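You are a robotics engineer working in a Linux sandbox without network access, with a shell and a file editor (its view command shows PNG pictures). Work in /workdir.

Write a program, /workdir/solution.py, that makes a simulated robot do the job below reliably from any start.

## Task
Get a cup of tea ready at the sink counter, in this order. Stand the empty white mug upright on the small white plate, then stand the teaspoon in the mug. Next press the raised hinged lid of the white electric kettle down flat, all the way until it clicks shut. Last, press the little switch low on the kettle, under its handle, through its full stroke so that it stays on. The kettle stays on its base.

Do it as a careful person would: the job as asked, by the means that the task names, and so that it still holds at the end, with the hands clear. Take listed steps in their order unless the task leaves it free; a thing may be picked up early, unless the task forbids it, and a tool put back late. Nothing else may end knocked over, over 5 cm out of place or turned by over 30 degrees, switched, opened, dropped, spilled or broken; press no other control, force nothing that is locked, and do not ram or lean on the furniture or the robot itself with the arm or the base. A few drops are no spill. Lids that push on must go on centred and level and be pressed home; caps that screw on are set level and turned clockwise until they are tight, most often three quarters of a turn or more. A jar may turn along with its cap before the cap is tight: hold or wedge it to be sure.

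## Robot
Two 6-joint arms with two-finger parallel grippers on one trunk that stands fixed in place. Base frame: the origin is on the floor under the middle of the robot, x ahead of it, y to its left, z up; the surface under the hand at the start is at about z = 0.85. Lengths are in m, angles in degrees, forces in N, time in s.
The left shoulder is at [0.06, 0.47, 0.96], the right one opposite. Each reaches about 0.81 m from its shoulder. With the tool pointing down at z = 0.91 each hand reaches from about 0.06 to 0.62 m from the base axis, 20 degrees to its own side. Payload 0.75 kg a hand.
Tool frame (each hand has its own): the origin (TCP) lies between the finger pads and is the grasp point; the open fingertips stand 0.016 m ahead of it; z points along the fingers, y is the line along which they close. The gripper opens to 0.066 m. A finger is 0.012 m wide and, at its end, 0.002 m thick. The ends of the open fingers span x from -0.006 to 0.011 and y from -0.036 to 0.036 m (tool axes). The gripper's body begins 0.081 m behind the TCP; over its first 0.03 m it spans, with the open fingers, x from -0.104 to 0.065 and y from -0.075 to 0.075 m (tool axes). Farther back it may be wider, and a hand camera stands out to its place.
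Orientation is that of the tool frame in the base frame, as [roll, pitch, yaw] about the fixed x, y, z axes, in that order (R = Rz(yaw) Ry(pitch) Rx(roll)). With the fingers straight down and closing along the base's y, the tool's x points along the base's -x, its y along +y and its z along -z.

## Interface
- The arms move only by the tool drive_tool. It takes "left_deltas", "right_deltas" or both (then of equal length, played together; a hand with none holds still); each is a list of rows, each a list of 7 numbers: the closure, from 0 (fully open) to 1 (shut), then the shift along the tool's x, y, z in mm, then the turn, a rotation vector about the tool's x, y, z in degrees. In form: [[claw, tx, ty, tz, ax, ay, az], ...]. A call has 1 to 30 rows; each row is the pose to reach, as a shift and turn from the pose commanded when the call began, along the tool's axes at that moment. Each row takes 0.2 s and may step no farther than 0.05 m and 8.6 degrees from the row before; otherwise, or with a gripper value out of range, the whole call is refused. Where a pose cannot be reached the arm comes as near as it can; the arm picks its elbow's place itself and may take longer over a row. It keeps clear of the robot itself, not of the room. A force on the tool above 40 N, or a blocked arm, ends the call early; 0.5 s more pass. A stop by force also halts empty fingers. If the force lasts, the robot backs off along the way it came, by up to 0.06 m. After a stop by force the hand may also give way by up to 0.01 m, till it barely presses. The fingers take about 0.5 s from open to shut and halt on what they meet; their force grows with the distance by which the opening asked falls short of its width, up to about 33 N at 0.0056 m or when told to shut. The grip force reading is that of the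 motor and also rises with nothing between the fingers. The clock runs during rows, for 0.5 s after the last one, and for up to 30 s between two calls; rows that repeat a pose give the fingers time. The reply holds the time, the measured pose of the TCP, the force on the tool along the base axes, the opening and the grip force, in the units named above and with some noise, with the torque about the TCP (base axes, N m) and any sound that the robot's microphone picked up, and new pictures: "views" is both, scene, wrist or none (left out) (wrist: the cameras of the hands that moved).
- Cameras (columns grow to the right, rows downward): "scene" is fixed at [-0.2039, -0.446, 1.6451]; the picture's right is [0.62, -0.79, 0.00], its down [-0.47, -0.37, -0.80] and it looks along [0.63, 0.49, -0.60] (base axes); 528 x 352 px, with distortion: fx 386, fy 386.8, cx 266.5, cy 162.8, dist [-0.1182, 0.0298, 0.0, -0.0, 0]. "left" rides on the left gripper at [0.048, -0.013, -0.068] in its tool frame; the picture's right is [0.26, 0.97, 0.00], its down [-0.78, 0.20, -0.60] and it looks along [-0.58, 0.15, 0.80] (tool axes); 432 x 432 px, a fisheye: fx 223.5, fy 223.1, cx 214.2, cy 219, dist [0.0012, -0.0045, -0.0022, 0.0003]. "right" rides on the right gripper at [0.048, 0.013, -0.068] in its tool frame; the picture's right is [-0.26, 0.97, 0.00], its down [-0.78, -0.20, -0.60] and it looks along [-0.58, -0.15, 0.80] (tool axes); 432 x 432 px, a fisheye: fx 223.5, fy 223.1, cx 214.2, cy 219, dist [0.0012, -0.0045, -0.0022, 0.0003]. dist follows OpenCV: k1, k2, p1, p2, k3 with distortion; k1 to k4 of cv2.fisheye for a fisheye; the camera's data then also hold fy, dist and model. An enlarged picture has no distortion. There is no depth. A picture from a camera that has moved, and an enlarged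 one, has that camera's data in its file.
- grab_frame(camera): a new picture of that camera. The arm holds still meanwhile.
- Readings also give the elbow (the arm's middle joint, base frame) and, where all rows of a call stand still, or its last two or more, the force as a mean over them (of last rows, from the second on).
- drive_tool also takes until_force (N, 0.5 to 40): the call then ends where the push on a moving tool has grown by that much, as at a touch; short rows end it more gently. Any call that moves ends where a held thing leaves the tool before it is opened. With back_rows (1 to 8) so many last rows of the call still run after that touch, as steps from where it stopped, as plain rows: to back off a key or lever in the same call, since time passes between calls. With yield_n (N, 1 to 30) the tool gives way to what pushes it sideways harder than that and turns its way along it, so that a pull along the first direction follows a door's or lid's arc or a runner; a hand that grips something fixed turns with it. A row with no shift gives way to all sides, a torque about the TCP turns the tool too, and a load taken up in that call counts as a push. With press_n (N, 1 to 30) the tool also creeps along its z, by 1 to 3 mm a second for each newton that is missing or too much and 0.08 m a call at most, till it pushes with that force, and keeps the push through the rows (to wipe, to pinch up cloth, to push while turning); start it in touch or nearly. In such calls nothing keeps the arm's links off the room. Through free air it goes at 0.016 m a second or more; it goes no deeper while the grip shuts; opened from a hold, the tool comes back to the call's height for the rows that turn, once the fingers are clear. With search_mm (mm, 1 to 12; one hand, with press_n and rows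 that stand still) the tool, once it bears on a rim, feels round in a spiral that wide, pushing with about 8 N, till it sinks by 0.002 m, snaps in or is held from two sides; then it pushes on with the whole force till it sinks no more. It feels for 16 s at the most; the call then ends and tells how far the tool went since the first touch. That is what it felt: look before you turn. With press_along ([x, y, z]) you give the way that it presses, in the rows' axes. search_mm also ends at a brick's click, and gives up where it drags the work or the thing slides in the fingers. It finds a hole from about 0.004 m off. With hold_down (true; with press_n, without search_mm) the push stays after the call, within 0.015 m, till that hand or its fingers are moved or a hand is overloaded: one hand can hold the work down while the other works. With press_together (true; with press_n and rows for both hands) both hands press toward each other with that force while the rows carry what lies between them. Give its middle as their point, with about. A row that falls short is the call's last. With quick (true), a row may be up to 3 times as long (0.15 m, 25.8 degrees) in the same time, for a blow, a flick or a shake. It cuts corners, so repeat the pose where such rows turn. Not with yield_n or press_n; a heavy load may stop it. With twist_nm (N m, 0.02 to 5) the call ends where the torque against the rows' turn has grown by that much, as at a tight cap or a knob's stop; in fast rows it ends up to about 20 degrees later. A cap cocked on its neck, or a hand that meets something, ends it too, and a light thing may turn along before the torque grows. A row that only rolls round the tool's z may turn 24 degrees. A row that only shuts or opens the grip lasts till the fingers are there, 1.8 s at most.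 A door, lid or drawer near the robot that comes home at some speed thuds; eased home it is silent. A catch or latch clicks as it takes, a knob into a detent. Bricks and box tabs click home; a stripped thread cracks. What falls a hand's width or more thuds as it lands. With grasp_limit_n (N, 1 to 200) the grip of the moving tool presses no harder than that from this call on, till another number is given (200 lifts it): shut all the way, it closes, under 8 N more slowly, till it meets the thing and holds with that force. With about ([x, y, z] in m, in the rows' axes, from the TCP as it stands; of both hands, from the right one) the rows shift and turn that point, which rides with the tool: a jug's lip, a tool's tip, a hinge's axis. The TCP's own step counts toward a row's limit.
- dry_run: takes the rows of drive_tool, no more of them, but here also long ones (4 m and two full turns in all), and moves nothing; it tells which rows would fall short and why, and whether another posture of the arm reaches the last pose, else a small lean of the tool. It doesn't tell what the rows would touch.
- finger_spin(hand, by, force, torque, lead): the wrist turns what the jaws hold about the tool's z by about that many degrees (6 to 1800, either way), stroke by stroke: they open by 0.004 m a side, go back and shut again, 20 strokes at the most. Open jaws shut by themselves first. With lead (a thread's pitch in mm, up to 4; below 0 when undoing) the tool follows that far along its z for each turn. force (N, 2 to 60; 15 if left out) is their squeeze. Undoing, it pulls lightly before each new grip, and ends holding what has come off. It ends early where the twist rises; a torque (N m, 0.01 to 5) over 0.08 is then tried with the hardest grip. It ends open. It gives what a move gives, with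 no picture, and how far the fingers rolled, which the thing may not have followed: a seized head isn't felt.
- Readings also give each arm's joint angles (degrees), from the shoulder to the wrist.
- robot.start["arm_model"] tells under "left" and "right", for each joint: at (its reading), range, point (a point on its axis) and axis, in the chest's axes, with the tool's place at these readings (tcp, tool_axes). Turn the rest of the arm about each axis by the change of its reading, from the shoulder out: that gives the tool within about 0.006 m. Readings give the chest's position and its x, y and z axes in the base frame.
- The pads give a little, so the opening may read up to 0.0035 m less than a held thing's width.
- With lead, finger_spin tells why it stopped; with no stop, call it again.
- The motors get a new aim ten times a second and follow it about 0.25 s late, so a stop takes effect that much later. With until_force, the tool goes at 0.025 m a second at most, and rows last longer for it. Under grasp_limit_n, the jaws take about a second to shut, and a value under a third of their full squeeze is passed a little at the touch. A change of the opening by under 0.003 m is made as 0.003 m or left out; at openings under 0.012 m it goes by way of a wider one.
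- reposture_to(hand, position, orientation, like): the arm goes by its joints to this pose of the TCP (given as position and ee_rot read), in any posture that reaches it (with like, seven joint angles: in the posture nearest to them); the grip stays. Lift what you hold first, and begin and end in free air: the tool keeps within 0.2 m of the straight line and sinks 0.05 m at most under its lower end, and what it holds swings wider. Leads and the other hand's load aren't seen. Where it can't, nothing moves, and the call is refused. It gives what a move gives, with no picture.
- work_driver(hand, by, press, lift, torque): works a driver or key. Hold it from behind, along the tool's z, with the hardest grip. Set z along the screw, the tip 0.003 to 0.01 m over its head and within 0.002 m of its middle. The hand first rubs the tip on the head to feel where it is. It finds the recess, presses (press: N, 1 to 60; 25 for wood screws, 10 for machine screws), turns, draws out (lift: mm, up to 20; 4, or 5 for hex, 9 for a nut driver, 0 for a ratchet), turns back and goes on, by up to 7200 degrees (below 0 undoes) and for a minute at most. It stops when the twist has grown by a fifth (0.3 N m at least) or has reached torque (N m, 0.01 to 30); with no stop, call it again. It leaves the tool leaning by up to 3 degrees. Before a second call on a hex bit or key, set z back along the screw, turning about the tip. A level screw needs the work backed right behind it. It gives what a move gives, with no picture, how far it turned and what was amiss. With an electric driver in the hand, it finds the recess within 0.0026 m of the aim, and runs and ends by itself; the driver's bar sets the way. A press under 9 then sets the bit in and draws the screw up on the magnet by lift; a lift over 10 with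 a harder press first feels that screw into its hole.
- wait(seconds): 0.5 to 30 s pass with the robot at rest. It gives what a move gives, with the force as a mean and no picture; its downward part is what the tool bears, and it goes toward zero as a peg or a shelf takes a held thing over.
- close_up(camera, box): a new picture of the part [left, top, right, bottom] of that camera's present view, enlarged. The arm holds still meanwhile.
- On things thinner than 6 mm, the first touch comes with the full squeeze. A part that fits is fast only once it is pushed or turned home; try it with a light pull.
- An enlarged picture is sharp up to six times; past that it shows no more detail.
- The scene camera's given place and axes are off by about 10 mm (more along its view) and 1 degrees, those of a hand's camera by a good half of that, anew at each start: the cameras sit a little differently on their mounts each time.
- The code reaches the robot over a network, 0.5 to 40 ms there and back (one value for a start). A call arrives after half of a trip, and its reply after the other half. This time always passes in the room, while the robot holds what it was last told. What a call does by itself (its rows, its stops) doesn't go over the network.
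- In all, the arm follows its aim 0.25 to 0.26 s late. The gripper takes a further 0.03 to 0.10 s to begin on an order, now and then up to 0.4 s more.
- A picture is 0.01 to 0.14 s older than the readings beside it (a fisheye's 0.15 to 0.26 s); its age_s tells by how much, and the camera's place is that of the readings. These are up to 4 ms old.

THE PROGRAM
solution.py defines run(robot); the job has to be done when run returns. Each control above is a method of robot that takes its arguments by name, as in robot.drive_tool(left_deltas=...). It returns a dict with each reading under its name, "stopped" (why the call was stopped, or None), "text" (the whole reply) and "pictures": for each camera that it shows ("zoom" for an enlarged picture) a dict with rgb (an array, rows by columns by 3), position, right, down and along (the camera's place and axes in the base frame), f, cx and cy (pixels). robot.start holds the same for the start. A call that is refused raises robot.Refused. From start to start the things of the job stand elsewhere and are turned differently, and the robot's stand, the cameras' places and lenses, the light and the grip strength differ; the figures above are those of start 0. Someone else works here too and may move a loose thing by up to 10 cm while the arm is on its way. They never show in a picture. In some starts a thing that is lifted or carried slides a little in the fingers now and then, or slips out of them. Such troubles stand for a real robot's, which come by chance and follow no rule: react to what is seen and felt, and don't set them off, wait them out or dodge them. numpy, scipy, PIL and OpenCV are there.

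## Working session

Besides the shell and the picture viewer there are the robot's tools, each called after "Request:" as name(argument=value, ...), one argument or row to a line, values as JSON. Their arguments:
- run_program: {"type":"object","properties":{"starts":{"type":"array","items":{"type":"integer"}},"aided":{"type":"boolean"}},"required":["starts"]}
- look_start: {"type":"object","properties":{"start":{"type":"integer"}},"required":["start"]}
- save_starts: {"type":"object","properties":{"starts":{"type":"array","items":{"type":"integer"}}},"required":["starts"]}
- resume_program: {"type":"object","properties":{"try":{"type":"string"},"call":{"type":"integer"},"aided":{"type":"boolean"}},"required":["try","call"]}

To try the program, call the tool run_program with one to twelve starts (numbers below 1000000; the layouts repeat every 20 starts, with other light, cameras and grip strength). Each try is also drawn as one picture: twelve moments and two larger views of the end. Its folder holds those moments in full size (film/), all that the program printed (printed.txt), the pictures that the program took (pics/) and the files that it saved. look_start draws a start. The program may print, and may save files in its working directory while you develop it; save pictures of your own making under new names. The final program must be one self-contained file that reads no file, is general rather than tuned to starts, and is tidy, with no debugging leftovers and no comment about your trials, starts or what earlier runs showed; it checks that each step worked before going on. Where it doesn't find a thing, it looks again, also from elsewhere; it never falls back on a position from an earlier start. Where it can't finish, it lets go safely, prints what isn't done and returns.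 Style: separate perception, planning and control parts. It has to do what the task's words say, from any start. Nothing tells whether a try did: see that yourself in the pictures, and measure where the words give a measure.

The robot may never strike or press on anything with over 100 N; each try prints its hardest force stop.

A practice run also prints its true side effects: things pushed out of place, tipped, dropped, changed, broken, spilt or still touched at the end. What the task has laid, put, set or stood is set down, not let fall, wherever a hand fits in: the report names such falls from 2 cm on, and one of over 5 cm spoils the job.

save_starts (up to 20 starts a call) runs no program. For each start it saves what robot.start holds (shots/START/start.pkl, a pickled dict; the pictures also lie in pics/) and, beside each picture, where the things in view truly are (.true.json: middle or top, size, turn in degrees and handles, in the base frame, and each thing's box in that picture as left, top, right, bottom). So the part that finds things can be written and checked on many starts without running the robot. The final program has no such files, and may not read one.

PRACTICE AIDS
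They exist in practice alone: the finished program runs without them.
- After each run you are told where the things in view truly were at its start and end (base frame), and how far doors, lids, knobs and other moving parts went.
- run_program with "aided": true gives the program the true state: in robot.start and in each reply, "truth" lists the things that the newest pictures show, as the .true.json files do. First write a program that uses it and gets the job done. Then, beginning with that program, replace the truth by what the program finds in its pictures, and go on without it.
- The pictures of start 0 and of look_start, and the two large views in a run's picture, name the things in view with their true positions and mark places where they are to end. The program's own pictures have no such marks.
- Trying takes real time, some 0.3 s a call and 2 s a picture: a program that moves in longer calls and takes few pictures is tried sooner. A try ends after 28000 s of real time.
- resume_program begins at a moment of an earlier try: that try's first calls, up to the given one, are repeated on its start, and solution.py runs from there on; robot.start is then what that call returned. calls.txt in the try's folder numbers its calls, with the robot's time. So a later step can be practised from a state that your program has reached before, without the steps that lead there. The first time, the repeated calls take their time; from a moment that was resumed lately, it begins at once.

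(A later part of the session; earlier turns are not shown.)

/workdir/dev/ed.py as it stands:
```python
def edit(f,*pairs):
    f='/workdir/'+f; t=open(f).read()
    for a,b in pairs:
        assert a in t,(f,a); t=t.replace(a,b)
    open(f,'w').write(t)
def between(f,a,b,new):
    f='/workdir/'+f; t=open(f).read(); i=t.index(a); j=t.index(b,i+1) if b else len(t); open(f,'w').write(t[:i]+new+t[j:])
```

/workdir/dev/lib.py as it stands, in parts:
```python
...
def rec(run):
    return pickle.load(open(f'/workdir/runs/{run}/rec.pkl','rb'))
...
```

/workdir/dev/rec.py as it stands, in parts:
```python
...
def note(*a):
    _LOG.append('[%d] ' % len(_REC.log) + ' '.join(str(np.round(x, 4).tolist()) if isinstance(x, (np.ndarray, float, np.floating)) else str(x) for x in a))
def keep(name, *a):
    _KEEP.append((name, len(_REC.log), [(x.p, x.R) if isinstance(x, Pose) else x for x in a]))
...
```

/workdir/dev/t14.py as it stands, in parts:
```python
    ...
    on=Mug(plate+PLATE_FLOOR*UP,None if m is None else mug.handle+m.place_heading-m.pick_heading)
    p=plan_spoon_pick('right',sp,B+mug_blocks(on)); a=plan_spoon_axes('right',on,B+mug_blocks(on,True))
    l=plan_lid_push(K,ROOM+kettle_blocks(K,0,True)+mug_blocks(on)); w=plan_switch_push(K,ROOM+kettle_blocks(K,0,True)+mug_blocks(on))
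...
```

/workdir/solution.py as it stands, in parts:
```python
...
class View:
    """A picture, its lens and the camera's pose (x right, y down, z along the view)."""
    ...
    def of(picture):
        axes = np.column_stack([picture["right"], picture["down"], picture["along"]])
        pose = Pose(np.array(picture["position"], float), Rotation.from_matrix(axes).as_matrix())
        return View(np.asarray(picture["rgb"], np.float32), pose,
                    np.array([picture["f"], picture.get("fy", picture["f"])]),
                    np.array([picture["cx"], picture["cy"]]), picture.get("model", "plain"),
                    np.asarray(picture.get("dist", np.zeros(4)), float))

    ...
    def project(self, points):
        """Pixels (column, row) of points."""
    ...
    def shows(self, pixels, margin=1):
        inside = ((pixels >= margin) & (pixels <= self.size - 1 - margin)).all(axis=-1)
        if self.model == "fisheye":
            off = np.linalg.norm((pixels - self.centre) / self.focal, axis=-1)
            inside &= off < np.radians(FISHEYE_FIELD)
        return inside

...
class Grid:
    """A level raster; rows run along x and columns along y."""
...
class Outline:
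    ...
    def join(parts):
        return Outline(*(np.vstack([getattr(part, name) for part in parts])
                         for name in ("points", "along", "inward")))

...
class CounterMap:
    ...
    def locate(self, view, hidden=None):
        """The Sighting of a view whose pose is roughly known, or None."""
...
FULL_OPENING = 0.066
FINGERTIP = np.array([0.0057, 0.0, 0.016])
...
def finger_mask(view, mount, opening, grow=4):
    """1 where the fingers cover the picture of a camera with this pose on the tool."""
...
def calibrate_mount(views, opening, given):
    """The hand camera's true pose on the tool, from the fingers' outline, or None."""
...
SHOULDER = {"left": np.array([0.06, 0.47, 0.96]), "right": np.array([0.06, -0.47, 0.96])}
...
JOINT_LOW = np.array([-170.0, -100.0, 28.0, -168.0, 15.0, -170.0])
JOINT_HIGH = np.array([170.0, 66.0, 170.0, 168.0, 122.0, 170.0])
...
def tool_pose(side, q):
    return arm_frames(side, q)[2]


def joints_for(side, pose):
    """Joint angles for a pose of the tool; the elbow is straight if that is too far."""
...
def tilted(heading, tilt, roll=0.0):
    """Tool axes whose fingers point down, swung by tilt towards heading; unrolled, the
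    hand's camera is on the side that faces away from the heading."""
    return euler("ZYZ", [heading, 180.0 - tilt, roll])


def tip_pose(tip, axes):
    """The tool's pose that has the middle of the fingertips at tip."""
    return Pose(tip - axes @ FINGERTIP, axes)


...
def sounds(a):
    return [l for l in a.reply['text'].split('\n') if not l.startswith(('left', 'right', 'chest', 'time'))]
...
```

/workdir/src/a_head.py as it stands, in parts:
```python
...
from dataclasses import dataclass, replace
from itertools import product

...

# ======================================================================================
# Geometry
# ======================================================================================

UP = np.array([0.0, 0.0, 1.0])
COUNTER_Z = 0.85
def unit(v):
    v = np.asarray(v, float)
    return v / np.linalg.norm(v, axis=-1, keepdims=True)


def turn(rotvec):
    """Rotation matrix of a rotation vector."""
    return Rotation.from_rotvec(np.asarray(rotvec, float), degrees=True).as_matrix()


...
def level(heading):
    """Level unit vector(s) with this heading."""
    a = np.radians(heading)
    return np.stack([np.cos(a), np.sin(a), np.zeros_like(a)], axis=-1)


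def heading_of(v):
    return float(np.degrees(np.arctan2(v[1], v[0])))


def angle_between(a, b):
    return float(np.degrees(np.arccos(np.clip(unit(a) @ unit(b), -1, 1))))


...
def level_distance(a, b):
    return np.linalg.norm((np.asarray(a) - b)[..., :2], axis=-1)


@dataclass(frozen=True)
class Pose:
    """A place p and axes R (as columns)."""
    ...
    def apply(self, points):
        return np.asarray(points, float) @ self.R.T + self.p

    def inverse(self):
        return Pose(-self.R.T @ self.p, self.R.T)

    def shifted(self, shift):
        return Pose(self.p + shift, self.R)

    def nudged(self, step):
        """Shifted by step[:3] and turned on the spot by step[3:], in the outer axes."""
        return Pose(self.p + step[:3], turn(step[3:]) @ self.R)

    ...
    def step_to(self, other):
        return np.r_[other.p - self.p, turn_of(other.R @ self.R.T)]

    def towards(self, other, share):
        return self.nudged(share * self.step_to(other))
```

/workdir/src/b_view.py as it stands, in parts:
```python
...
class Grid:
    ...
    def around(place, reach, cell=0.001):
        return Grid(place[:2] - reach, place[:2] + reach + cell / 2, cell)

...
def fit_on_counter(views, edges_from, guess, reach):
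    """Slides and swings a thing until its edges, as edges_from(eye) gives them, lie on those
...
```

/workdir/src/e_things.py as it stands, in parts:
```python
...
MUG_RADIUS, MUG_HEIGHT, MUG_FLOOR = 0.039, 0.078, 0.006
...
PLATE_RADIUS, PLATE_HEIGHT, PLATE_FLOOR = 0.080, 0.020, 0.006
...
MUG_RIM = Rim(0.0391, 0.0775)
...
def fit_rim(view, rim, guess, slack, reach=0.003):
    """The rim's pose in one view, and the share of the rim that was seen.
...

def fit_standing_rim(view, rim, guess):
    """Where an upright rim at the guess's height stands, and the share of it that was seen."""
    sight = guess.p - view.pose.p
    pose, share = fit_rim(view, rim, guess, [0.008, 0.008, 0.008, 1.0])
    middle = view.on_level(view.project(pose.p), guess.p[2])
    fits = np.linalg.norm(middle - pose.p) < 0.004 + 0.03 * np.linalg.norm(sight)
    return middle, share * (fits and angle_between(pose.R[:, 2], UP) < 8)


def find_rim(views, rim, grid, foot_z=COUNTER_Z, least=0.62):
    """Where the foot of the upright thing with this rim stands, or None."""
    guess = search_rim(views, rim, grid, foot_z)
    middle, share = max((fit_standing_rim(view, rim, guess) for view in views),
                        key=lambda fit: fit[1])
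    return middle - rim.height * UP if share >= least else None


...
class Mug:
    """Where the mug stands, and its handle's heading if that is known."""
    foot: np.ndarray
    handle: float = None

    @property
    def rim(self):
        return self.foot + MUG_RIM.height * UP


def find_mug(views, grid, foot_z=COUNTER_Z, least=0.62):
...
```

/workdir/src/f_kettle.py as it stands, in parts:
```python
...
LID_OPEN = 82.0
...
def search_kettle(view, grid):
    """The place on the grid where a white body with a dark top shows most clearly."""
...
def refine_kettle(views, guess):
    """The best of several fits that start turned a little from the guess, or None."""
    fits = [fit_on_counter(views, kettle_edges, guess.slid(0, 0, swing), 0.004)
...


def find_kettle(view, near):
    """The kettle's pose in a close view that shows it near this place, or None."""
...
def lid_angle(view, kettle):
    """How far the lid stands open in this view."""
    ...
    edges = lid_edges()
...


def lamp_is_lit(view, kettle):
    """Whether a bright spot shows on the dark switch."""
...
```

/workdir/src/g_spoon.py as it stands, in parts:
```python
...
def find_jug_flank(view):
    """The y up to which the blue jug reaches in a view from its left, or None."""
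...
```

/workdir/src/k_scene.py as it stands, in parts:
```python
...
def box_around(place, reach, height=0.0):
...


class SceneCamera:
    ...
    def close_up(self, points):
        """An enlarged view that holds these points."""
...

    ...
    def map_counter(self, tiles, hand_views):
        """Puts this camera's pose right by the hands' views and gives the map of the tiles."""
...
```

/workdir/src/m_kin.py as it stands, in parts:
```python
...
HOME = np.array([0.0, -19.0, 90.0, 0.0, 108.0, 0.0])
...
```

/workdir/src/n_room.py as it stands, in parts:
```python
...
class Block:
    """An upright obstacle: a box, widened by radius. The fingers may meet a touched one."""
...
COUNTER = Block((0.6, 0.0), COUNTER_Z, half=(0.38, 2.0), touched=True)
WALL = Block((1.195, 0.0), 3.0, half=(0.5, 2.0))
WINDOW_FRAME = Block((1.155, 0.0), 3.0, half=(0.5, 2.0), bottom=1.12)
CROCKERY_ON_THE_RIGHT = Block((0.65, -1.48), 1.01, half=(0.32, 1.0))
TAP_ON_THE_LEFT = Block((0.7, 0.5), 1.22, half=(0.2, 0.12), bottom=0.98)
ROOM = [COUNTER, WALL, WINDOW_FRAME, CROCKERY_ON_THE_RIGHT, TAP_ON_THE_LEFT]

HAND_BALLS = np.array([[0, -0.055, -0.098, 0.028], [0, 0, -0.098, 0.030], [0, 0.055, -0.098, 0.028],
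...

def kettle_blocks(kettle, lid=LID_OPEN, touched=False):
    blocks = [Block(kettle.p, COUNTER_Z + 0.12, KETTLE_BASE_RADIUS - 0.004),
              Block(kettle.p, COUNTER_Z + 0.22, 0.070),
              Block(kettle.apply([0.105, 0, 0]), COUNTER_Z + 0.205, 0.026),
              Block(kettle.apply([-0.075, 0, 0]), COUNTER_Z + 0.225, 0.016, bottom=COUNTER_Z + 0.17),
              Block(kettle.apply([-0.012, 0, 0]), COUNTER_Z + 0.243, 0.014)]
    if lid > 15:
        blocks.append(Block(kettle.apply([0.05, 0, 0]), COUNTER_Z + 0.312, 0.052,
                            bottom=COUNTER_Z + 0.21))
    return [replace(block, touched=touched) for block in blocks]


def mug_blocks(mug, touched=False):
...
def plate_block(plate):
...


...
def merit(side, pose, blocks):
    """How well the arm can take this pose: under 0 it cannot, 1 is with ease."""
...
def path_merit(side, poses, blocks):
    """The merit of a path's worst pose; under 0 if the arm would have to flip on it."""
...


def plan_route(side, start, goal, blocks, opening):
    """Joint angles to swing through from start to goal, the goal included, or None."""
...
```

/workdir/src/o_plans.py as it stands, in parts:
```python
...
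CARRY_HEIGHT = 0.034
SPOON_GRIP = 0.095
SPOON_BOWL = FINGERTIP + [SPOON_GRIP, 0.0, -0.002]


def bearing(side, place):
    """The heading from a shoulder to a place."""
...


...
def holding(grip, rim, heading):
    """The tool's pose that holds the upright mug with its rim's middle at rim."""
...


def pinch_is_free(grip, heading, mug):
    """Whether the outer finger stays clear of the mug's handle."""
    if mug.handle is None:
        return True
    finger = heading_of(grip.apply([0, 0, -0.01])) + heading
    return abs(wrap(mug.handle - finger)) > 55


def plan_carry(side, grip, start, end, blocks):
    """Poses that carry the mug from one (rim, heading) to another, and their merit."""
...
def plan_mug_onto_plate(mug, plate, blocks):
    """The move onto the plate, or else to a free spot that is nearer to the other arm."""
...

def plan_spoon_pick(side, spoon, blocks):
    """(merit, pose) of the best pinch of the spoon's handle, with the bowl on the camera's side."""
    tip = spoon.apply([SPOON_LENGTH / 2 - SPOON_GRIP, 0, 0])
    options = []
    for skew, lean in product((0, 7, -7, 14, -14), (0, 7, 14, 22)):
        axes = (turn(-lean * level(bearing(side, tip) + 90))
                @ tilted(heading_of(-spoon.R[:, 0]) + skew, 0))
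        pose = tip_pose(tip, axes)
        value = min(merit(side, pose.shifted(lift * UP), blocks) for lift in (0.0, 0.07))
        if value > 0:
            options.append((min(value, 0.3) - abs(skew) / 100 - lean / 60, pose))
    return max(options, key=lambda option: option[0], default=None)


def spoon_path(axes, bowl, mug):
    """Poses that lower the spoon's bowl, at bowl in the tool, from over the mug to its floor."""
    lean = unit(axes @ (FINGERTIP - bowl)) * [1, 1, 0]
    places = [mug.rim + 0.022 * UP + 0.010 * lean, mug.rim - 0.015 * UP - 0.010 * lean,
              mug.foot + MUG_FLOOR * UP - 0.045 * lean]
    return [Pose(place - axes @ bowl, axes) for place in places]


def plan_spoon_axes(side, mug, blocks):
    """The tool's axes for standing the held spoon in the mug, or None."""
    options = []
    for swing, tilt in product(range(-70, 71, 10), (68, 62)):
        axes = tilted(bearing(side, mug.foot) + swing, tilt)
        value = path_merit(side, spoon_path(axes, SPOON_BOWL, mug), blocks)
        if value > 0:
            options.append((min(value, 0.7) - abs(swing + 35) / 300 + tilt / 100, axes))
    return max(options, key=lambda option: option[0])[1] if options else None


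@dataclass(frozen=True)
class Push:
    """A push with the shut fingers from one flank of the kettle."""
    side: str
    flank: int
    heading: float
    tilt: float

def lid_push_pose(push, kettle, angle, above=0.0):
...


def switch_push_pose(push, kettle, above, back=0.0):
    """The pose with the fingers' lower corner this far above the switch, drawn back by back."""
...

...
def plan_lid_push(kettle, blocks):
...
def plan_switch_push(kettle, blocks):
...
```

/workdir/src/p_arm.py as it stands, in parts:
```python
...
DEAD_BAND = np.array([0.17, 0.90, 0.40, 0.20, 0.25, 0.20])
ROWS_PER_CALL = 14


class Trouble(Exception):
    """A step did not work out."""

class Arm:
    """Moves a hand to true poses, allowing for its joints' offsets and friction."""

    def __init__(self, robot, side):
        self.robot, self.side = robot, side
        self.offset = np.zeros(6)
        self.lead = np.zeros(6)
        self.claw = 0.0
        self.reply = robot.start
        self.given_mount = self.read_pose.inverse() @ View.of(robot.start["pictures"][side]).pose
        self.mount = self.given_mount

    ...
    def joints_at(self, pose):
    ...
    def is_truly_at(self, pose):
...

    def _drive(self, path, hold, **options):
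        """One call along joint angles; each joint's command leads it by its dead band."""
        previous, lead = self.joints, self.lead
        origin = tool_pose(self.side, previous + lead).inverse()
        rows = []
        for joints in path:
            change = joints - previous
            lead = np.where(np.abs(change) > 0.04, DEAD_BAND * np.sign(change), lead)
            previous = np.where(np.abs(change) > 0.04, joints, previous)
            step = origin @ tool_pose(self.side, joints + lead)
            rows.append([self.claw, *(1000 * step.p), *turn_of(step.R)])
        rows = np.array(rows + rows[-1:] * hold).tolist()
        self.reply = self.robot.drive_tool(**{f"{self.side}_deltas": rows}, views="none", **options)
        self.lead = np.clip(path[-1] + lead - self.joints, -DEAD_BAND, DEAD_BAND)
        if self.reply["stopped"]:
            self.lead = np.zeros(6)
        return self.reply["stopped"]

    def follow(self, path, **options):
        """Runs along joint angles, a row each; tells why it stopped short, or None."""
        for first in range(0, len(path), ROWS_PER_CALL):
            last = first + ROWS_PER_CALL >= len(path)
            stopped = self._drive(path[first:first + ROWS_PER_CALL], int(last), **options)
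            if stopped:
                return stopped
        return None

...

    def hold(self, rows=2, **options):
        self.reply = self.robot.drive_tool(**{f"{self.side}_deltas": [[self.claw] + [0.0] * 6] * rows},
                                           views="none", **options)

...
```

```bash
cd /workdir && python - <<'E'
exec(open('dev/ed.py').read())
edit('src/n_room.py',('''CROCKERY_ON_THE_RIGHT = Block((0.65, -1.48), 1.01, half=(0.32, 1.0))
TAP_ON_THE_LEFT = Block(''','''TAP = Block('''),("ROOM = [COUNTER, WALL, WINDOW_FRAME, CROCKERY_ON_THE_RIGHT, TAP_ON_THE_LEFT]\n",""),
('''def kettle_blocks(''','''def room_blocks(jug_flank):
    """The room, with the jug and all to the right of it as one block."""
    flank = -0.48 if jug_flank is None else jug_flank + 0.015
    return [COUNTER, WALL, WINDOW_FRAME, TAP, Block((0.65, flank - 1.0), 1.01, half=(0.32, 1.0))]


def kettle_blocks('''))
between('src/o_plans.py','def plan_spoon_pick','@dataclass(frozen=True)\nclass Push','''def plan_spoon_pick(side, spoon, blocks):
    """(merit, pose) of the best pinch of the handle, with the bowl on the camera's side.

    The shutting fingers swing the spoon into line if they stand askew to it."""
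    tip = spoon.apply([SPOON_LENGTH / 2 - SPOON_GRIP, 0, 0])
    options = []
    for skew, lean in product(range(-40, 41, 8), (0, 7, 14, 22)):
        axes = (turn(-lean * level(bearing(side, tip) + 90))
                @ tilted(heading_of(-spoon.R[:, 0]) + skew, 0))
        pose = tip_pose(tip, axes)
        value = min(merit(side, pose.shifted(lift * UP), blocks) for lift in (0.0, 0.07))
        if value > 0:
            options.append((min(value, 0.6) - abs(skew) / 70 - lean / 25, pose))
    return max(options, key=lambda option: option[0], default=None)


def bowl_in_hand(pick):
    """Where in the tool the bowl's end is once the spoon is pinched at this pose."""
    return FINGERTIP + (SPOON_GRIP * unit(np.cross(UP, pick.R[:, 1])) + 0.003 * UP) @ pick.R


def spoon_path(axes, bowl, mug):
    """Poses that lower the spoon's bowl, at bowl in the tool, from over the mug to its floor."""
    lean = unit(axes @ (FINGERTIP - bowl)) * [1, 1, 0]
    places = [mug.rim + 0.022 * UP + 0.010 * lean, mug.rim - 0.015 * UP - 0.010 * lean,
              mug.foot + MUG_FLOOR * UP - 0.045 * lean]
    return [Pose(place - axes @ bowl, axes) for place in places]


def plan_spoon_axes(side, bowl, mug, blocks):
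    """The tool's axes for standing the held spoon in the mug, or None."""
    shaft = bowl - FINGERTIP
    upright = np.degrees(np.arctan2(shaft[0], shaft[2]))
    options = []
    for swing, lean in product(range(-70, 71, 10), (22, 28)):
        axes = tilted(bearing(side, mug.foot) + swing, max(upright - lean, 0))
        value = path_merit(side, spoon_path(axes, bowl, mug), blocks)
        if value > 0:
            options.append((min(value, 0.7) - abs(swing + 35) / 300 - lean / 100, axes))
    return max(options, key=lambda option: option[0])[1] if options else None


''')
edit('src/o_plans.py',("SPOON_BOWL = FINGERTIP + [SPOON_GRIP, 0.0, -0.002]\n",""))
edit('src/p_arm.py',("        self.claw = 0.0\n","        self.claw = 0.0\n        self.sounds = []\n"),
('''        self.reply = self.robot.drive_tool(**{f"{self.side}_deltas": rows}, views="none", **options)
''','''        self._send(rows)
'''),
('''    def _drive(self, path, hold, **options):''','''    def _send(self, rows):
        self.reply = self.robot.drive_tool(**{f"{self.side}_deltas": rows}, views="none")
        self.sounds.append(str(self.reply.get("heard")))

    def _drive(self, path, hold):'''),
('''    @property
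    def force(self):
        return np.array(self.reply[f"{self.side}_wrist_force"], float)

''',''),(", **options)",")"))
between('src/p_arm.py','    def follow(',None,'''    def follow(self, path):
        """Runs along joint angles, a row each."""
        for first in range(0, len(path), ROWS_PER_CALL):
            last = first + ROWS_PER_CALL >= len(path)
            stopped = self._drive(path[first:first + ROWS_PER_CALL], int(last))
            if stopped:
                raise Stopped(f"the {self.side} arm was stopped ({stopped})")

    def swing(self, joints):
        """Moves all joints evenly to these angles."""
        start = self.joints
        poses = [tool_pose(self.side, q) for q in np.linspace(start, joints, 25)]
        steps = np.array([a.step_to(b) for a, b in zip(poses, poses[1:])])
        rows = 24 * max(np.linalg.norm(steps[:, :3], axis=1).max() / 0.028,
                        np.linalg.norm(steps[:, 3:], axis=1).max() / 5.5,
                        np.abs(joints - start).max() / 24 / 10)
        self.follow(np.linspace(start, joints, int(rows) + 2)[1:])

    def travel(self, goal, blocks):
        """Swings to true joint angles by a way that keeps clear of the blocks."""
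        route = plan_route(self.side, self.joints + self.offset, goal, blocks, self.opening)
        if route is None:
            raise Trouble(f"the {self.side} arm has no clear way")
        for joints in route:
            self.swing(np.clip(joints - self.offset, JOINT_LOW - 4, JOINT_HIGH + 4))

    def travel_to(self, pose, blocks):
        self.travel(joints_for(self.side, pose), blocks)

    def glide(self, poses, stride=0.012):
        """Moves the tool along straight lines through these poses, stride in each row."""
        path = []
        for a, b in zip([self.pose] + poses, poses):
            step = a.step_to(b)
            rows = int(max(np.linalg.norm(step[:3]) / stride, np.linalg.norm(step[3:]) / 4.0)) + 1
            path += [self.joints_at(a.towards(b, k / rows)) for k in range(1, rows + 1)]
        self.follow(path)

    def settle(self, pose, tolerance=0.0015, stride=0.012):
        """Glides to the pose and corrects it until the readings show it reached."""
        for _ in range(6):
            left = self.pose.step_to(pose)
            if np.linalg.norm(left[:3]) < tolerance and np.linalg.norm(left[3:]) < 1.0:
                return
            self.glide([pose], stride)
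        if np.linalg.norm(self.pose.p - pose.p) > tolerance + 0.004:
            raise Trouble(f"the {self.side} hand did not get to its place")

    def press_down(self, depth, give, until=lambda: False):
        """Goes straight down in small steps, by depth at most, until the arm has given way by
        give or until() holds. Tells whether one of these ended it."""
        start, behind = self.pose, 0.0
        while start.p[2] - self.pose.p[2] < depth:
            aim = start.shifted((self.pose.p[2] - start.p[2] - PRESS_STEP) * UP)
            self.glide([aim])
            short = self.pose.p[2] - aim.p[2]
            behind = behind + short if short > 0.4 * PRESS_STEP else max(behind + short, 0) / 2
            if until() or behind >= give:
                return True
        return False

    def hold(self, rows=1):
        self._send([[self.claw] + [0.0] * 6] * rows)

    def open_to(self, opening):
        self.claw = float(np.clip(1 - opening / FULL_OPENING, 0, 1))
        self.hold(4)

    def picture(self):
        """The hand camera's view, placed by the arm's present estimate."""
        self.hold()
        view = View.of(self.robot.grab_frame(camera=self.side)["pictures"][self.side])
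        return self.placed(view)

    def placed(self, view):
        return replace(view, pose=self.pose @ self.mount,
                       hidden=finger_mask(view, self.mount, self.opening))

    def sight(self, counter):
        """Takes a picture, learns from it where the hand truly is, and gives the view."""
        view = self.picture()
        sighting = counter.locate(view)
        if sighting is None:
            return view
        self.is_truly_at(sighting.view.pose @ self.mount.inverse())
        return sighting.view


''')
edit('src/p_arm.py',("ROWS_PER_CALL = 14\n","ROWS_PER_CALL = 14\nPRESS_STEP = 0.003\n"),('''class Arm:''','''class Stopped(Trouble):
    """The robot ended a move early."""


class Arm:'''))
E
cat > src/q_job.py <<'E'
# ======================================================================================
# The job
# ======================================================================================

ATTEMPTS = 5
PINCH_OPENING = 0.034
LOOKOUTS = {"left": [(0.34, 0.22, -35), (0.30, 0.05, -55)],
            "right": [(0.34, -0.35, 25), (0.30, -0.12, 50)]}
LOOKOUT_Z = 1.05
OUT_OF_SIGHT = [np.array([-92.0, -15, 87, 0, 108, 0]), np.array([-93.0, 29, 60, 0, 82, 0])]
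COUNTER_GRID = Grid((0.27, -0.54), (0.66, 0.40), 0.00125)
KETTLE_GRID = Grid((0.33, -0.45), (0.65, 0.35), 0.015)


def lookout_poses(side):
    return [Pose(np.array([x, y, LOOKOUT_Z]), tilted(heading, 0)) for x, y, heading in LOOKOUTS[side]]


class Job:
    def __init__(self, robot):
        self.scene = SceneCamera(robot)
        self.arms = {side: Arm(robot, side) for side in SHOULDER}
        self.first_view = View.of(robot.start["pictures"]["right"])
        self.room = room_blocks(None)
        self.counter = self.kettle = self.plate = self.mug = None
        self.lid = LID_OPEN

    # ---- getting about

    def blocks(self, touching=None, without=None):
        """What the arms have to keep clear of."""
        blocks = list(self.room)
        if self.kettle is not None:
            blocks += kettle_blocks(self.kettle, self.lid, touching == "kettle")
        if self.plate is not None:
            blocks.append(plate_block(self.plate))
        if self.mug is not None and without != "mug":
            blocks += mug_blocks(self.mug, touching == "mug")
        return blocks

    def go_home(self, arm):
        if arm.joints[0] < OUT_OF_SIGHT[0][0] + 20 and arm.side == "right":
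            arm.swing(OUT_OF_SIGHT[0])
            arm.swing(HOME)
        elif np.abs(arm.joints + arm.offset - HOME).max() > 8:
            arm.travel(HOME, self.blocks())

    def clear_the_view(self):
        """Takes both arms from between the fixed camera and the counter."""
        right = self.arms["right"]
        self.go_home(self.arms["left"])
        if np.abs(right.joints - OUT_OF_SIGHT[-1]).max() > 8:
            self.go_home(right)
            for joints in OUT_OF_SIGHT:
                right.swing(joints)

    def take_arm(self, side):
        """Gives this arm, ready to go, with the other one out of its way."""
        for arm in self.arms.values():
            if (arm.joints[0] < OUT_OF_SIGHT[0][0] + 20 and arm.side == "right") == (arm.side == side):
                self.go_home(arm)
        return self.arms[side]

    # ---- finding things

    def look_out(self, side):
        """This hand's views of the counter, one after the other."""
        arm = self.take_arm(side)
        for pose in lookout_poses(side):
            arm.travel_to(pose, self.blocks())
            yield arm.picture() if self.counter is None else arm.sight(self.counter)

    def calibrate_hand(self, side):
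        """Finds how the hand's camera sits, and gives a view of the counter from it."""
        arm = self.arms[side]
        for view in self.look_out(side):
            mount = calibrate_mount([view], arm.opening, arm.given_mount)
            if mount is not None:
                arm.mount = mount
                break
        return arm.placed(view)

    def survey(self):
        """Maps the counter and finds the kettle on it."""
        hand_views = [self.first_view] + [self.calibrate_hand(side) for side in ("right", "left")]
        self.clear_the_view()
        self.counter = self.scene.map_counter(self.scene.tiles(), hand_views)
        sighting = self.counter.locate(self.first_view)
        self.room = room_blocks(None if sighting is None else find_jug_flank(sighting.view))
        self.kettle = self.search("kettle", self.kettle_in, [self.scene.picture()])

    def search(self, name, finder, views, sides=("right", "left")):
        """What finder finds in these views, or else in the hands' views from their lookouts."""
        hands = ([view] for side in sides for view in self.look_out(side))
        for some in chain([views], hands):
            found = finder(some)
            if found is not None:
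                return found
        raise Trouble(f"the {name} was not found")

    def kettle_in(self, views):
        place = search_kettle(views[0], KETTLE_GRID)
        if views[0].hidden is not None:
            return find_kettle(views[0], place)
        return find_kettle(self.scene.close_up(box_around(place, 0.12, 0.30)), place)

    def mug_in(self, views):
        """The mug, standing on the plate or on the counter."""
        mug = find_mug(views, Grid.around(self.plate, 0.05), self.plate[2] + PLATE_FLOOR)
        return mug or find_mug(views, COUNTER_GRID)

    def find_crockery(self, tiles=None):
        """Finds the plate and the mug anew."""
        if tiles is None:
            self.clear_the_view()
            tiles = self.scene.tiles()
        self.plate = self.search("plate", lambda views: find_rim(
            views, PLATE_RIM, COUNTER_GRID, least=0.45), tiles)
        self.mug = self.search("mug", self.mug_in, tiles, ("left", "right"))
        return tiles

    def mug_is_on_plate(self):
        return level_distance(self.mug.foot, self.plate) < 0.016

    def follow_mug(self, arm, reach):
        """Looks with the hand for the mug near where it is taken to be."""
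        view = arm.sight(self.counter)
        mug = find_mug([view], Grid.around(self.mug.foot, reach + 0.05), self.mug.foot[2], 0.45)
        if mug is None or level_distance(mug.foot, self.mug.foot) > reach:
            raise Trouble("the mug is not where it was")
        self.mug = mug if mug.handle is not None else replace(mug, handle=self.mug.handle)

    # ---- the mug

    def stand_mug_on_plate(self):
        self.find_crockery(self.counter.tiles)
        for _ in range(ATTEMPTS + 2):
            if self.mug_is_on_plate():
                return
            try:
                self.move_mug()
            except Trouble as trouble:
                self.recover(trouble)
            self.find_crockery()
        if not self.mug_is_on_plate():
            raise Trouble("the mug did not come to stand on the plate")

    def hover_over_mug(self):
        """Plans the mug's move and brings the hand over it, anew if it stands otherwise."""
        for _ in range(4):
            move = plan_mug_onto_plate(self.mug, self.plate, self.blocks(without="mug"))
            if move is None:
                raise Trouble("the mug is out of reach")
            arm, planned = self.take_arm(move.side), self.mug
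            arm.open_to(FULL_OPENING)
            arm.travel_to(holding(move.grip, self.mug.rim + 0.10 * UP, move.pick_heading),
                          self.blocks())
            self.follow_mug(arm, 0.12)
            if (level_distance(self.mug.foot, planned.foot) < 0.012
                    and pinch_is_free(move.grip, move.pick_heading, self.mug)):
                return arm, move
        raise Trouble("the mug does not stay in its place")

    def move_mug(self):
        arm, move = self.hover_over_mug()
        arm.open_to(PINCH_OPENING)
        for height, reach in ((0.042, 0.02), (0.0, 0.008)):
            arm.settle(holding(move.grip, self.mug.rim + height * UP, move.pick_heading))
            self.follow_mug(arm, reach)
        arm.settle(holding(move.grip, self.mug.rim, move.pick_heading), 0.002)
        arm.open_to(0)
        held = arm.pose.inverse() @ Pose(self.mug.rim, np.eye(3))
        lift = (COUNTER_Z + CARRY_HEIGHT + MUG_RIM.height) * UP
        start = self.mug.foot * [1, 1, 0] + lift
        arm.glide([holding(move.grip, start, move.pick_heading)], 0.006)
        held, _ = self.mug_in_hand(arm, held)
        _, path = plan_carry(move.side, move.grip, (start, move.pick_heading),
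                             (move.target * [1, 1, 0] + lift, move.place_heading),
                             self.blocks(without="mug"))
        arm.glide(path)
        self.set_mug_down(arm, move, held)

    def mug_in_hand(self, arm, held):
        """The pose of the held mug's rim in the tool, and the view that shows it."""
        view = arm.sight(self.counter)
        rim = refind_rim(view, MUG_RIM, arm.pose @ held)
        if rim is None:
            raise Trouble("the mug is not in the hand")
        return arm.pose.inverse() @ rim, view

    def set_mug_down(self, arm, move, held):
        target, axes = move.target, holding(move.grip, move.target, move.place_heading).R
        for height in (0.014, 0.005):
            held, view = self.mug_in_hand(arm, held)
            if level_distance(target, self.plate) < 0.01:
                self.plate = self.plate_under_mug(view)
                target = self.plate + PLATE_FLOOR * UP
            arm.settle(upright_over(axes, held, target + height * UP))
        if not arm.press_down(0.016, 0.004):
            raise Trouble("the mug did not meet anything")
        self.mug = Mug(target)
        arm.open_to(0.012)
        arm.open_to(0.030)
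        arm.glide([arm.pose.shifted(0.06 * UP)], 0.008)

    def plate_under_mug(self, view):
        plate = find_rim([view], PLATE_RIM, Grid.around(self.plate, 0.1), least=0.2)
        if plate is None or level_distance(plate, self.plate) > 0.012:
            raise Trouble("the plate is not where it was")
        return plate

    # ---- the spoon

    def stand_spoon_in_mug(self):
        for _ in range(ATTEMPTS):
            tiles = self.find_crockery()
            if self.spoon_is_in_mug():
                return
            spoon = self.search("spoon", lambda views: find_spoon(views, COUNTER_GRID), tiles)
            try:
                self.put_spoon_in(*self.pick_spoon(spoon))
                return
            except Trouble as trouble:
                self.recover(trouble)
        raise Trouble("the spoon did not come to stand in the mug")

    def spoon_is_in_mug(self):
        return False

    def follow_spoon(self, arm, spoon, reach):
        seen = find_spoon([arm.sight(self.counter)], Grid.around(spoon.p, reach + 0.09, 0.00125))
        if seen is None:
            raise Trouble("the spoon is not where it was")
        return seen

    def pick_spoon(self, spoon):
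        """Takes the spoon by its handle; gives the arm and the bowl's place in its tool."""
        for _ in range(4):
            options = [(plan_spoon_pick(side, spoon, self.blocks()), side) for side in SHOULDER]
            options = [(*option, side) for option, side in options if option is not None]
            if not options:
                raise Trouble("the spoon is out of reach")
            _, pick, side = max(options, key=lambda option: option[0])
            arm, planned = self.take_arm(side), spoon
            arm.open_to(FULL_OPENING)
            arm.travel_to(pick.shifted(0.09 * UP), self.blocks())
            spoon = self.follow_spoon(arm, spoon, 0.12)
            if is_near(spoon, planned, 0.012, 8):
                break
        else:
            raise Trouble("the spoon does not stay in its place")
        pick = spoon @ planned.inverse() @ pick
        arm.settle(pick.shifted(0.04 * UP))
        arm.sight(self.counter)
        arm.open_to(PINCH_OPENING)
        arm.settle(pick.shifted(0.008 * UP))
        arm.sight(self.counter)
        arm.settle(pick.shifted(0.005 * UP))
        arm.press_down(0.014, 0.003)
        arm.open_to(0)
        bowl = bowl_in_hand(arm.pose)
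        arm.glide([pick.shifted(0.03 * UP)], 0.006)
        arm.sight(self.counter)
        self.check_grip(arm)
        return arm, bowl

    def check_grip(self, arm):
        if arm.opening < 0.002:
            raise Trouble("the spoon is not in the hand")

    def put_spoon_in(self, arm, bowl):
        axes = plan_spoon_axes(arm.side, bowl, self.mug, self.blocks("mug"))
        if axes is None:
            raise Trouble("the mug is out of the spoon's reach")
        over = spoon_path(axes, bowl, self.mug)[0]
        arm.glide([arm.pose.shifted(0.04 * UP)])
        arm.travel_to(over.shifted(0.02 * UP - 0.07 * unit(axes[:, 2] * [1, 1, 0])), self.blocks())
        self.check_grip(arm)
        self.follow_mug(arm, 0.015)
        over, inside, floor = spoon_path(axes, bowl, self.mug)
        arm.settle(over)
        self.watch(arm)
        arm.glide([inside], 0.008)
        arm.settle(floor.shifted(0.006 * UP), 0.002, 0.008)
        self.check_grip(arm)
        arm.press_down(0.008, 0.003)
        self.watch(arm)
        arm.open_to(0.03)
        arm.glide([arm.pose.shifted(-0.07 * axes[:, 2] + 0.02 * UP)], 0.008)
        self.watch(arm)

    def watch(self, arm):
        arm.sight(self.counter)

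    # ---- the kettle

    def face_kettle(self, push):
        """Looks at the kettle with the hand that will push it, and shuts the fingers."""
        arm = self.take_arm(push.side)
        arm.open_to(FULL_OPENING)
        heading = heading_of(-self.kettle.R[:, 0]) + push.flank * 62
        place = self.kettle.apply([0.07, 0, 0.225]) - 0.20 * level(heading)
        arm.travel_to(Pose(place, tilted(heading, 15)), self.blocks())
        view = arm.sight(self.counter)
        kettle = refine_kettle([view], self.kettle)
        if kettle is None:
            self.clear_the_view()
            self.kettle = self.search("kettle", self.kettle_in, [self.scene.picture()])
            raise Trouble("the kettle is not where it was")
        self.kettle = kettle
        return arm, view

    def shut_lid(self):
        for _ in range(ATTEMPTS):
            push = plan_lid_push(self.kettle, self.blocks("kettle")[:len(self.room)]
                                 + kettle_blocks(self.kettle, 0, True) + mug_blocks(self.mug))
            if push is None:
                raise Trouble("the kettle's lid is out of reach")
            try:
                clicked = self.press_lid(push)
                _, view = self.face_kettle(push)
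                self.lid = lid_angle(view, self.kettle)
                if clicked:
                    return
            except Trouble as trouble:
                self.recover(trouble)
        raise Trouble("the kettle's lid did not click shut")

    def press_lid(self, push):
        """Tips the lid over and presses it home; tells whether it clicked."""
        arm, _ = self.face_kettle(push)
        arm.open_to(0)
        start = lid_push_pose(push, self.kettle, LID_OPEN, 0.045)
        arm.travel_to(start, self.blocks())
        arm.sounds.clear()
        arm.glide([lid_push_pose(push, self.kettle, angle) for angle in np.linspace(88, 8, 9)], 0.006)
        self.lid = 0.0
        arm.settle(lid_push_pose(push, self.kettle, 8), 0.003)
        arm.press_down(0.03, 0.034, arm.heard_click)
        arm.glide([lid_push_pose(push, self.kettle, 0, 0.045)], 0.008)
        return arm.heard_click()

    def switch_on(self):
        for _ in range(ATTEMPTS):
            push = plan_switch_push(self.kettle, self.blocks("kettle"))
            if push is None:
                raise Trouble("the kettle's switch is out of reach")
            try:
                self.press_switch(push)
                _, view = self.face_kettle(push)
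                if lamp_is_lit(view, self.kettle):
                    return
            except Trouble as trouble:
                self.recover(trouble)
        raise Trouble("the kettle's switch did not stay on")

    def press_switch(self, push):
        arm = self.take_arm(push.side)
        arm.travel_to(switch_push_pose(push, self.kettle, 0.006, 0.10), self.blocks())
        arm.sight(self.counter)
        arm.open_to(0)
        arm.settle(switch_push_pose(push, self.kettle, 0.006, 0.035))
        arm.sight(self.counter)
        arm.settle(switch_push_pose(push, self.kettle, 0.006, 0.020))
        arm.settle(switch_push_pose(push, self.kettle, 0.006), 0.002, 0.005)
        arm.sounds.clear()
        arm.press_down(0.026, 0.030, arm.heard_click)
        arm.glide([switch_push_pose(push, self.kettle, 0.002, 0.005),
                   switch_push_pose(push, self.kettle, 0.004, 0.08)], 0.008)

    # ---- trouble, and the end

    def recover(self, trouble):
        raise trouble

    def withdraw(self):
        for arm in self.arms.values():
            self.go_home(arm)


def run(robot):
    job = Job(robot)
    steps = [("finding the things", job.survey),
             ("standing the mug on the plate", job.stand_mug_on_plate),
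             ("standing the spoon in the mug", job.stand_spoon_in_mug),
             ("shutting the kettle's lid", job.shut_lid),
             ("switching the kettle on", job.switch_on)]
    for index, (_, step) in enumerate(steps):
        try:
            step()
        except (Trouble, robot.Refused) as trouble:
            print(f"Not done, because {trouble}: " + "; ".join(name for name, _ in steps[index:]))
            break
    job.withdraw()
E
python - <<'E'
exec(open('/workdir/dev/ed.py').read())
edit('src/a_head.py',("from itertools import product","from itertools import chain, product"),('''# ======================================================================================
# Perception''','') if False else ("UP = np.array","UP = np.array"))
t=open('/workdir/src/a_head.py').read().rstrip()+'''


def is_near(a, b, distance, angle):
    step = a.step_to(b)
    return np.linalg.norm(step[:3]) < distance and np.linalg.norm(step[3:]) < angle


'''
open('/workdir/src/a_head.py','w').write(t)
edit('src/p_arm.py',("    def hold(self",'''    def heard_click(self):
        return any("click" in sound for sound in self.sounds)

    def hold(self'''))
edit('src/e_things.py',("def fit_standing_rim",'''def refind_rim(view, rim, guess):
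    """The pose of a rim that may have shifted and tipped from the guess, or None."""
    slack = [0.01, 0.01, 0.01, 12.0]
    pose, share = fit_rim(view, rim, guess, slack, 0.004)
    if share < 0.6:
        starts = [guess.nudged(np.array([x, y, z, 0, 0, 0])) for x, y, z in
                  product((-0.008, 0, 0.008), (-0.008, 0, 0.008), (0, -0.012))]
        pose, share = max((fit_rim(view, rim, start, slack, 0.006) for start in starts),
                          key=lambda fit: fit[1])
    return pose if share > 0.45 else None


def fit_standing_rim'''))
edit('src/o_plans.py',("def pinch_is_free",'''def upright_over(axes, held, foot):
    """The tool's pose, near these axes, that holds the mug upright with its foot at foot.

    held is the pose of the mug's rim in the tool."""
    off = np.cross(axes @ held.R[:, 2], UP)
    axes = turn(np.degrees(off)) @ axes
    return Pose(foot - axes @ held.apply(-MUG_RIM.height * UP), axes)


def pinch_is_free'''))
E
cat > dev/trace.py <<'E'
# ---- dev tracing (not part of the final program)
def _fmt(x):
    if isinstance(x, Pose): return 'P' + str(np.round(1000 * x.p, 1).tolist()) + 'h%.0f' % heading_of(x.R[:, 0]) + 'z' + str(np.round(x.R[:, 2], 2).tolist())
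    if isinstance(x, Mug): return 'Mug%s %s' % (np.round(1000 * x.foot, 1).tolist(), x.handle)
    if isinstance(x, MugMove): return 'Move %s tilt %.0f y%+.0f %s %.0f %.0f m%.2f' % (x.side, angle_between(x.grip.R[:, 2], -UP), np.sign(x.grip.p[1]), 'top' if x.grip.R[0, 0] > 0 else 'und', x.pick_heading, x.place_heading, x.merit)
    if isinstance(x, np.ndarray): return str(np.round(x * (1000 if x.size == 3 else 1), 1).tolist()) if x.size < 7 else 'arr'
    if isinstance(x, (float, np.floating)): return '%.3g' % x
    if isinstance(x, tuple): return '(' + ', '.join(_fmt(y) for y in x) + ')'
    if isinstance(x, (View, Arm, list)): return type(x).__name__
    return str(x)[:90]
def _trace(owner, name, before=False):
    f = getattr(owner, name) if owner else globals()[name]
    def g(*a, **k):
        if before: note('>', name, *[_fmt(x) for x in a[1:] if isinstance(x, (Trouble, str))])
        out = f(*a, **k)
        if not before: note(name, _fmt(out))
        return out
    setattr(owner, name, g) if owner else globals().__setitem__(name, g)
for _n in ('find_kettle', 'refine_kettle', 'find_jug_flank', 'find_mug', 'find_spoon', 'plan_mug_onto_plate', 'plan_lid_push', 'plan_switch_push', 'lid_angle', 'lamp_is_lit'): _trace(None, _n)
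for _n in ('stand_mug_on_plate', 'stand_spoon_in_mug', 'shut_lid', 'switch_on', 'recover', 'withdraw'): _trace(Job, _n, True)
def _wrap(owner, name):
    def deco(g):
        f = getattr(owner, name) if owner else globals()[name]
        h = lambda *a, **k: g(f, *a, **k)
        setattr(owner, name, h) if owner else globals().__setitem__(name, h)
    return deco
_SH = []
@_wrap(None, 'fit_rim')
def _(f, *a, **k):
    out = f(*a, **k); _SH.append(round(float(out[1]), 2)); return out
@_wrap(None, 'find_rim')
def _(f, views, rim, *a, **k):
    del _SH[:]; out = f(views, rim, *a, **k); note('  rim', 'plate' if rim is PLATE_RIM else 'mug', _fmt(out) if rim is PLATE_RIM else '', _SH); return out
@_wrap(None, 'refind_rim')
def _(f, view, rim, guess):
    del _SH[:]; out = f(view, rim, guess); note('held', _fmt(out), 'moved', out and np.round(guess.step_to(out) * [1000, 1000, 1000, 1, 1, 1], 1), max(_SH), len(_SH)); return out
@_wrap(None, 'calibrate_mount')
def _(f, views, opening, given):
    out = f(views, opening, given); note('mount', out and np.round(given.step_to(out) * [1000, 1000, 1000, 1, 1, 1], 1)); return out
_N = [0]
@_wrap(CounterMap, 'locate')
def _(f, *a, **k):
    out = f(*a, **k); _N[0] = out and len(out.points); return out
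@_wrap(SceneCamera, 'map_counter')
def _(f, s, *a):
    out = f(s, *a); keep('scene', s.view.pose); note('scene', np.round(s.given_pose.step_to(s.view.pose) * [1000, 1000, 1000, 1, 1, 1], 1)); return out
@_wrap(Arm, 'sight')
def _(f, a, *r, **k):
    before = a.pose; v = f(a, *r, **k); keep('view', a.side, v.pose, a.opening); keep('mount', a.side, a.mount)
    note('  sight', a.side[0], _N[0], np.round(before.step_to(a.pose) * [1000, 1000, 1000, 1, 1, 1]).astype(int), 'tip', np.round(1000 * a.pose.apply(FINGERTIP)).astype(int), 'open %.1f' % (1000 * a.opening)); return v
@_wrap(Arm, 'press_down')
def _(f, a, *r):
    z = []; g = a.glide
    def glide(*x): g(*x); z.append('%.1f/%.0f%s' % (1000 * (a.pose.apply(FINGERTIP)[2] - COUNTER_Z), a.reply[a.side + '_wrist_force'][2], '*' if a.reply.get('heard') else ''))
    z0 = a.pose.apply(FINGERTIP)[2]; a.glide = glide
    try: return f(a, *r)
    finally: del a.glide; note('press %.1f' % (1000 * (z0 - COUNTER_Z)), ' '.join(z))
@_wrap(Arm, '_send')
def _(f, a, rows):
    f(a, rows)
    if a.reply.get('heard') or a.reply['stopped']: note('!!', a.reply.get('heard'), a.reply['stopped'])
E
cat > dev/aid.py <<'E'
# ---- dev: true spoon pose as a stand-in
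def _truth(name):
    for _, _, r in _REC.log[::-1] + [(0, 0, _REC.start)]:
        for t in r.get('truth') or []:
            if t['name'] == name: return t
_JOB = []
def find_spoon(views, grid):
    t = _truth('teaspoon'); off = (_JOB[0].plate - _truth('small enamel plate')['centre']) * [1, 1, 0]
    P = Pose(np.array(t['centre']) * [1, 1, 0] + off + COUNTER_Z * UP, turn([0, 0, t['yaw']]))
    P2, share = fit_on_counter([v for v in views if v.shows(v.project(P.p))] or views, spoon_edges, P, 0.003)
    keep('spoon', P2); return P2
_init = Job.__init__
def _i(s, r): _init(s, r); _JOB[:] = [s]
Job.__init__ = _i
def _watch(s, arm):
    arm.sight(s.counter); s.scene.close_up(box_around(s.mug.foot, 0.09, 0.2)); note('truth', _truth('teaspoon'))
Job.watch = _watch
E
cat > dev/mk.sh <<'E'
#!/bin/bash
cd /workdir; cat src/*.py "$@" dev/trace.py dev/rec.py > solution.py; python -m py_compile solution.py && python -m pyflakes solution.py 2>/dev/null | head
E
chmod +x dev/mk.sh; dev/mk.sh dev/aid.py; cd dev; sed -i 's/B=ROOM+/B=room_blocks(K.p[1]-0.48)+/; s/ROOM+/room_blocks(None)+/g; s/plan_spoon_axes(.right.,on/plan_spoon_axes("right",SB,on/; s/SPOON_BOWL/SB/; s/; a=plan_spoon/; SB=bowl_in_hand(p[1]); a=plan_spoon/' t14.py; python t14.py | cut -d'|' -f2 | cut -c1-50 | paste - - -
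```

```text
 0.6 ([71, 15, 118, -95, 54, 129], 12, 70) (45, 48	 0.6 ([71, 15, 118, -95, 54, 129], 12, 70) (45, 48	 0.6 ([67, 6, 131, -95, 57, 134], 4, 70) (45, 48) 
 0.6 ([73, 24, 102, -93, 51, 121], 17, 70) (45, 48	 0.6 ([73, 20, 109, -94, 52, 125], 15, 70) (45, 48	 0.6 ([74, 31, 91, -89, 50, 115], 20, 70) (45, 48)
 0.6 ([43, 11, 124, 124, 36, -142], 73, 70) (45, 4	 0.6 ([73, 24, 103, -93, 51, 122], 17, 70) (45, 48	 0.6 ([64, 12, 122, -124, 35, 141], 34, 70) (45, 4
 0.6 ([74, 30, 93, -90, 50, 116], 19, 70) (45, 48)	 0.26 ([69, 10, 126, -96, 56, 132], 8, 70) (45, 48	 0.6 ([69, 15, 118, -95, 54, 129], 10, 70) (45, 48
 0.6 ([71, 15, 118, -95, 54, 129], 12, 70) (45, 48	 0.49 ([74, 26, 100, -92, 51, 120], 18, 70) (45, 4	 0.6 ([72, 15, 117, -95, 54, 129], 13, 70) (45, 48
 0.6 ([68, 7, 130, -95, 57, 134], 5, 70) (45, 48) 	 0.6 ([73, 23, 104, -93, 52, 122], 16, 70) (45, 48	 0.6 ([61, 3, 136, -125, 39, 145], 28, 70) (45, 48
 0.6 ([74, 29, 94, -90, 50, 117], 19, 70) (45, 48)	 0.6 ([67, 7, 130, -95, 57, 134], 4, 70) (45, 48) 	
```

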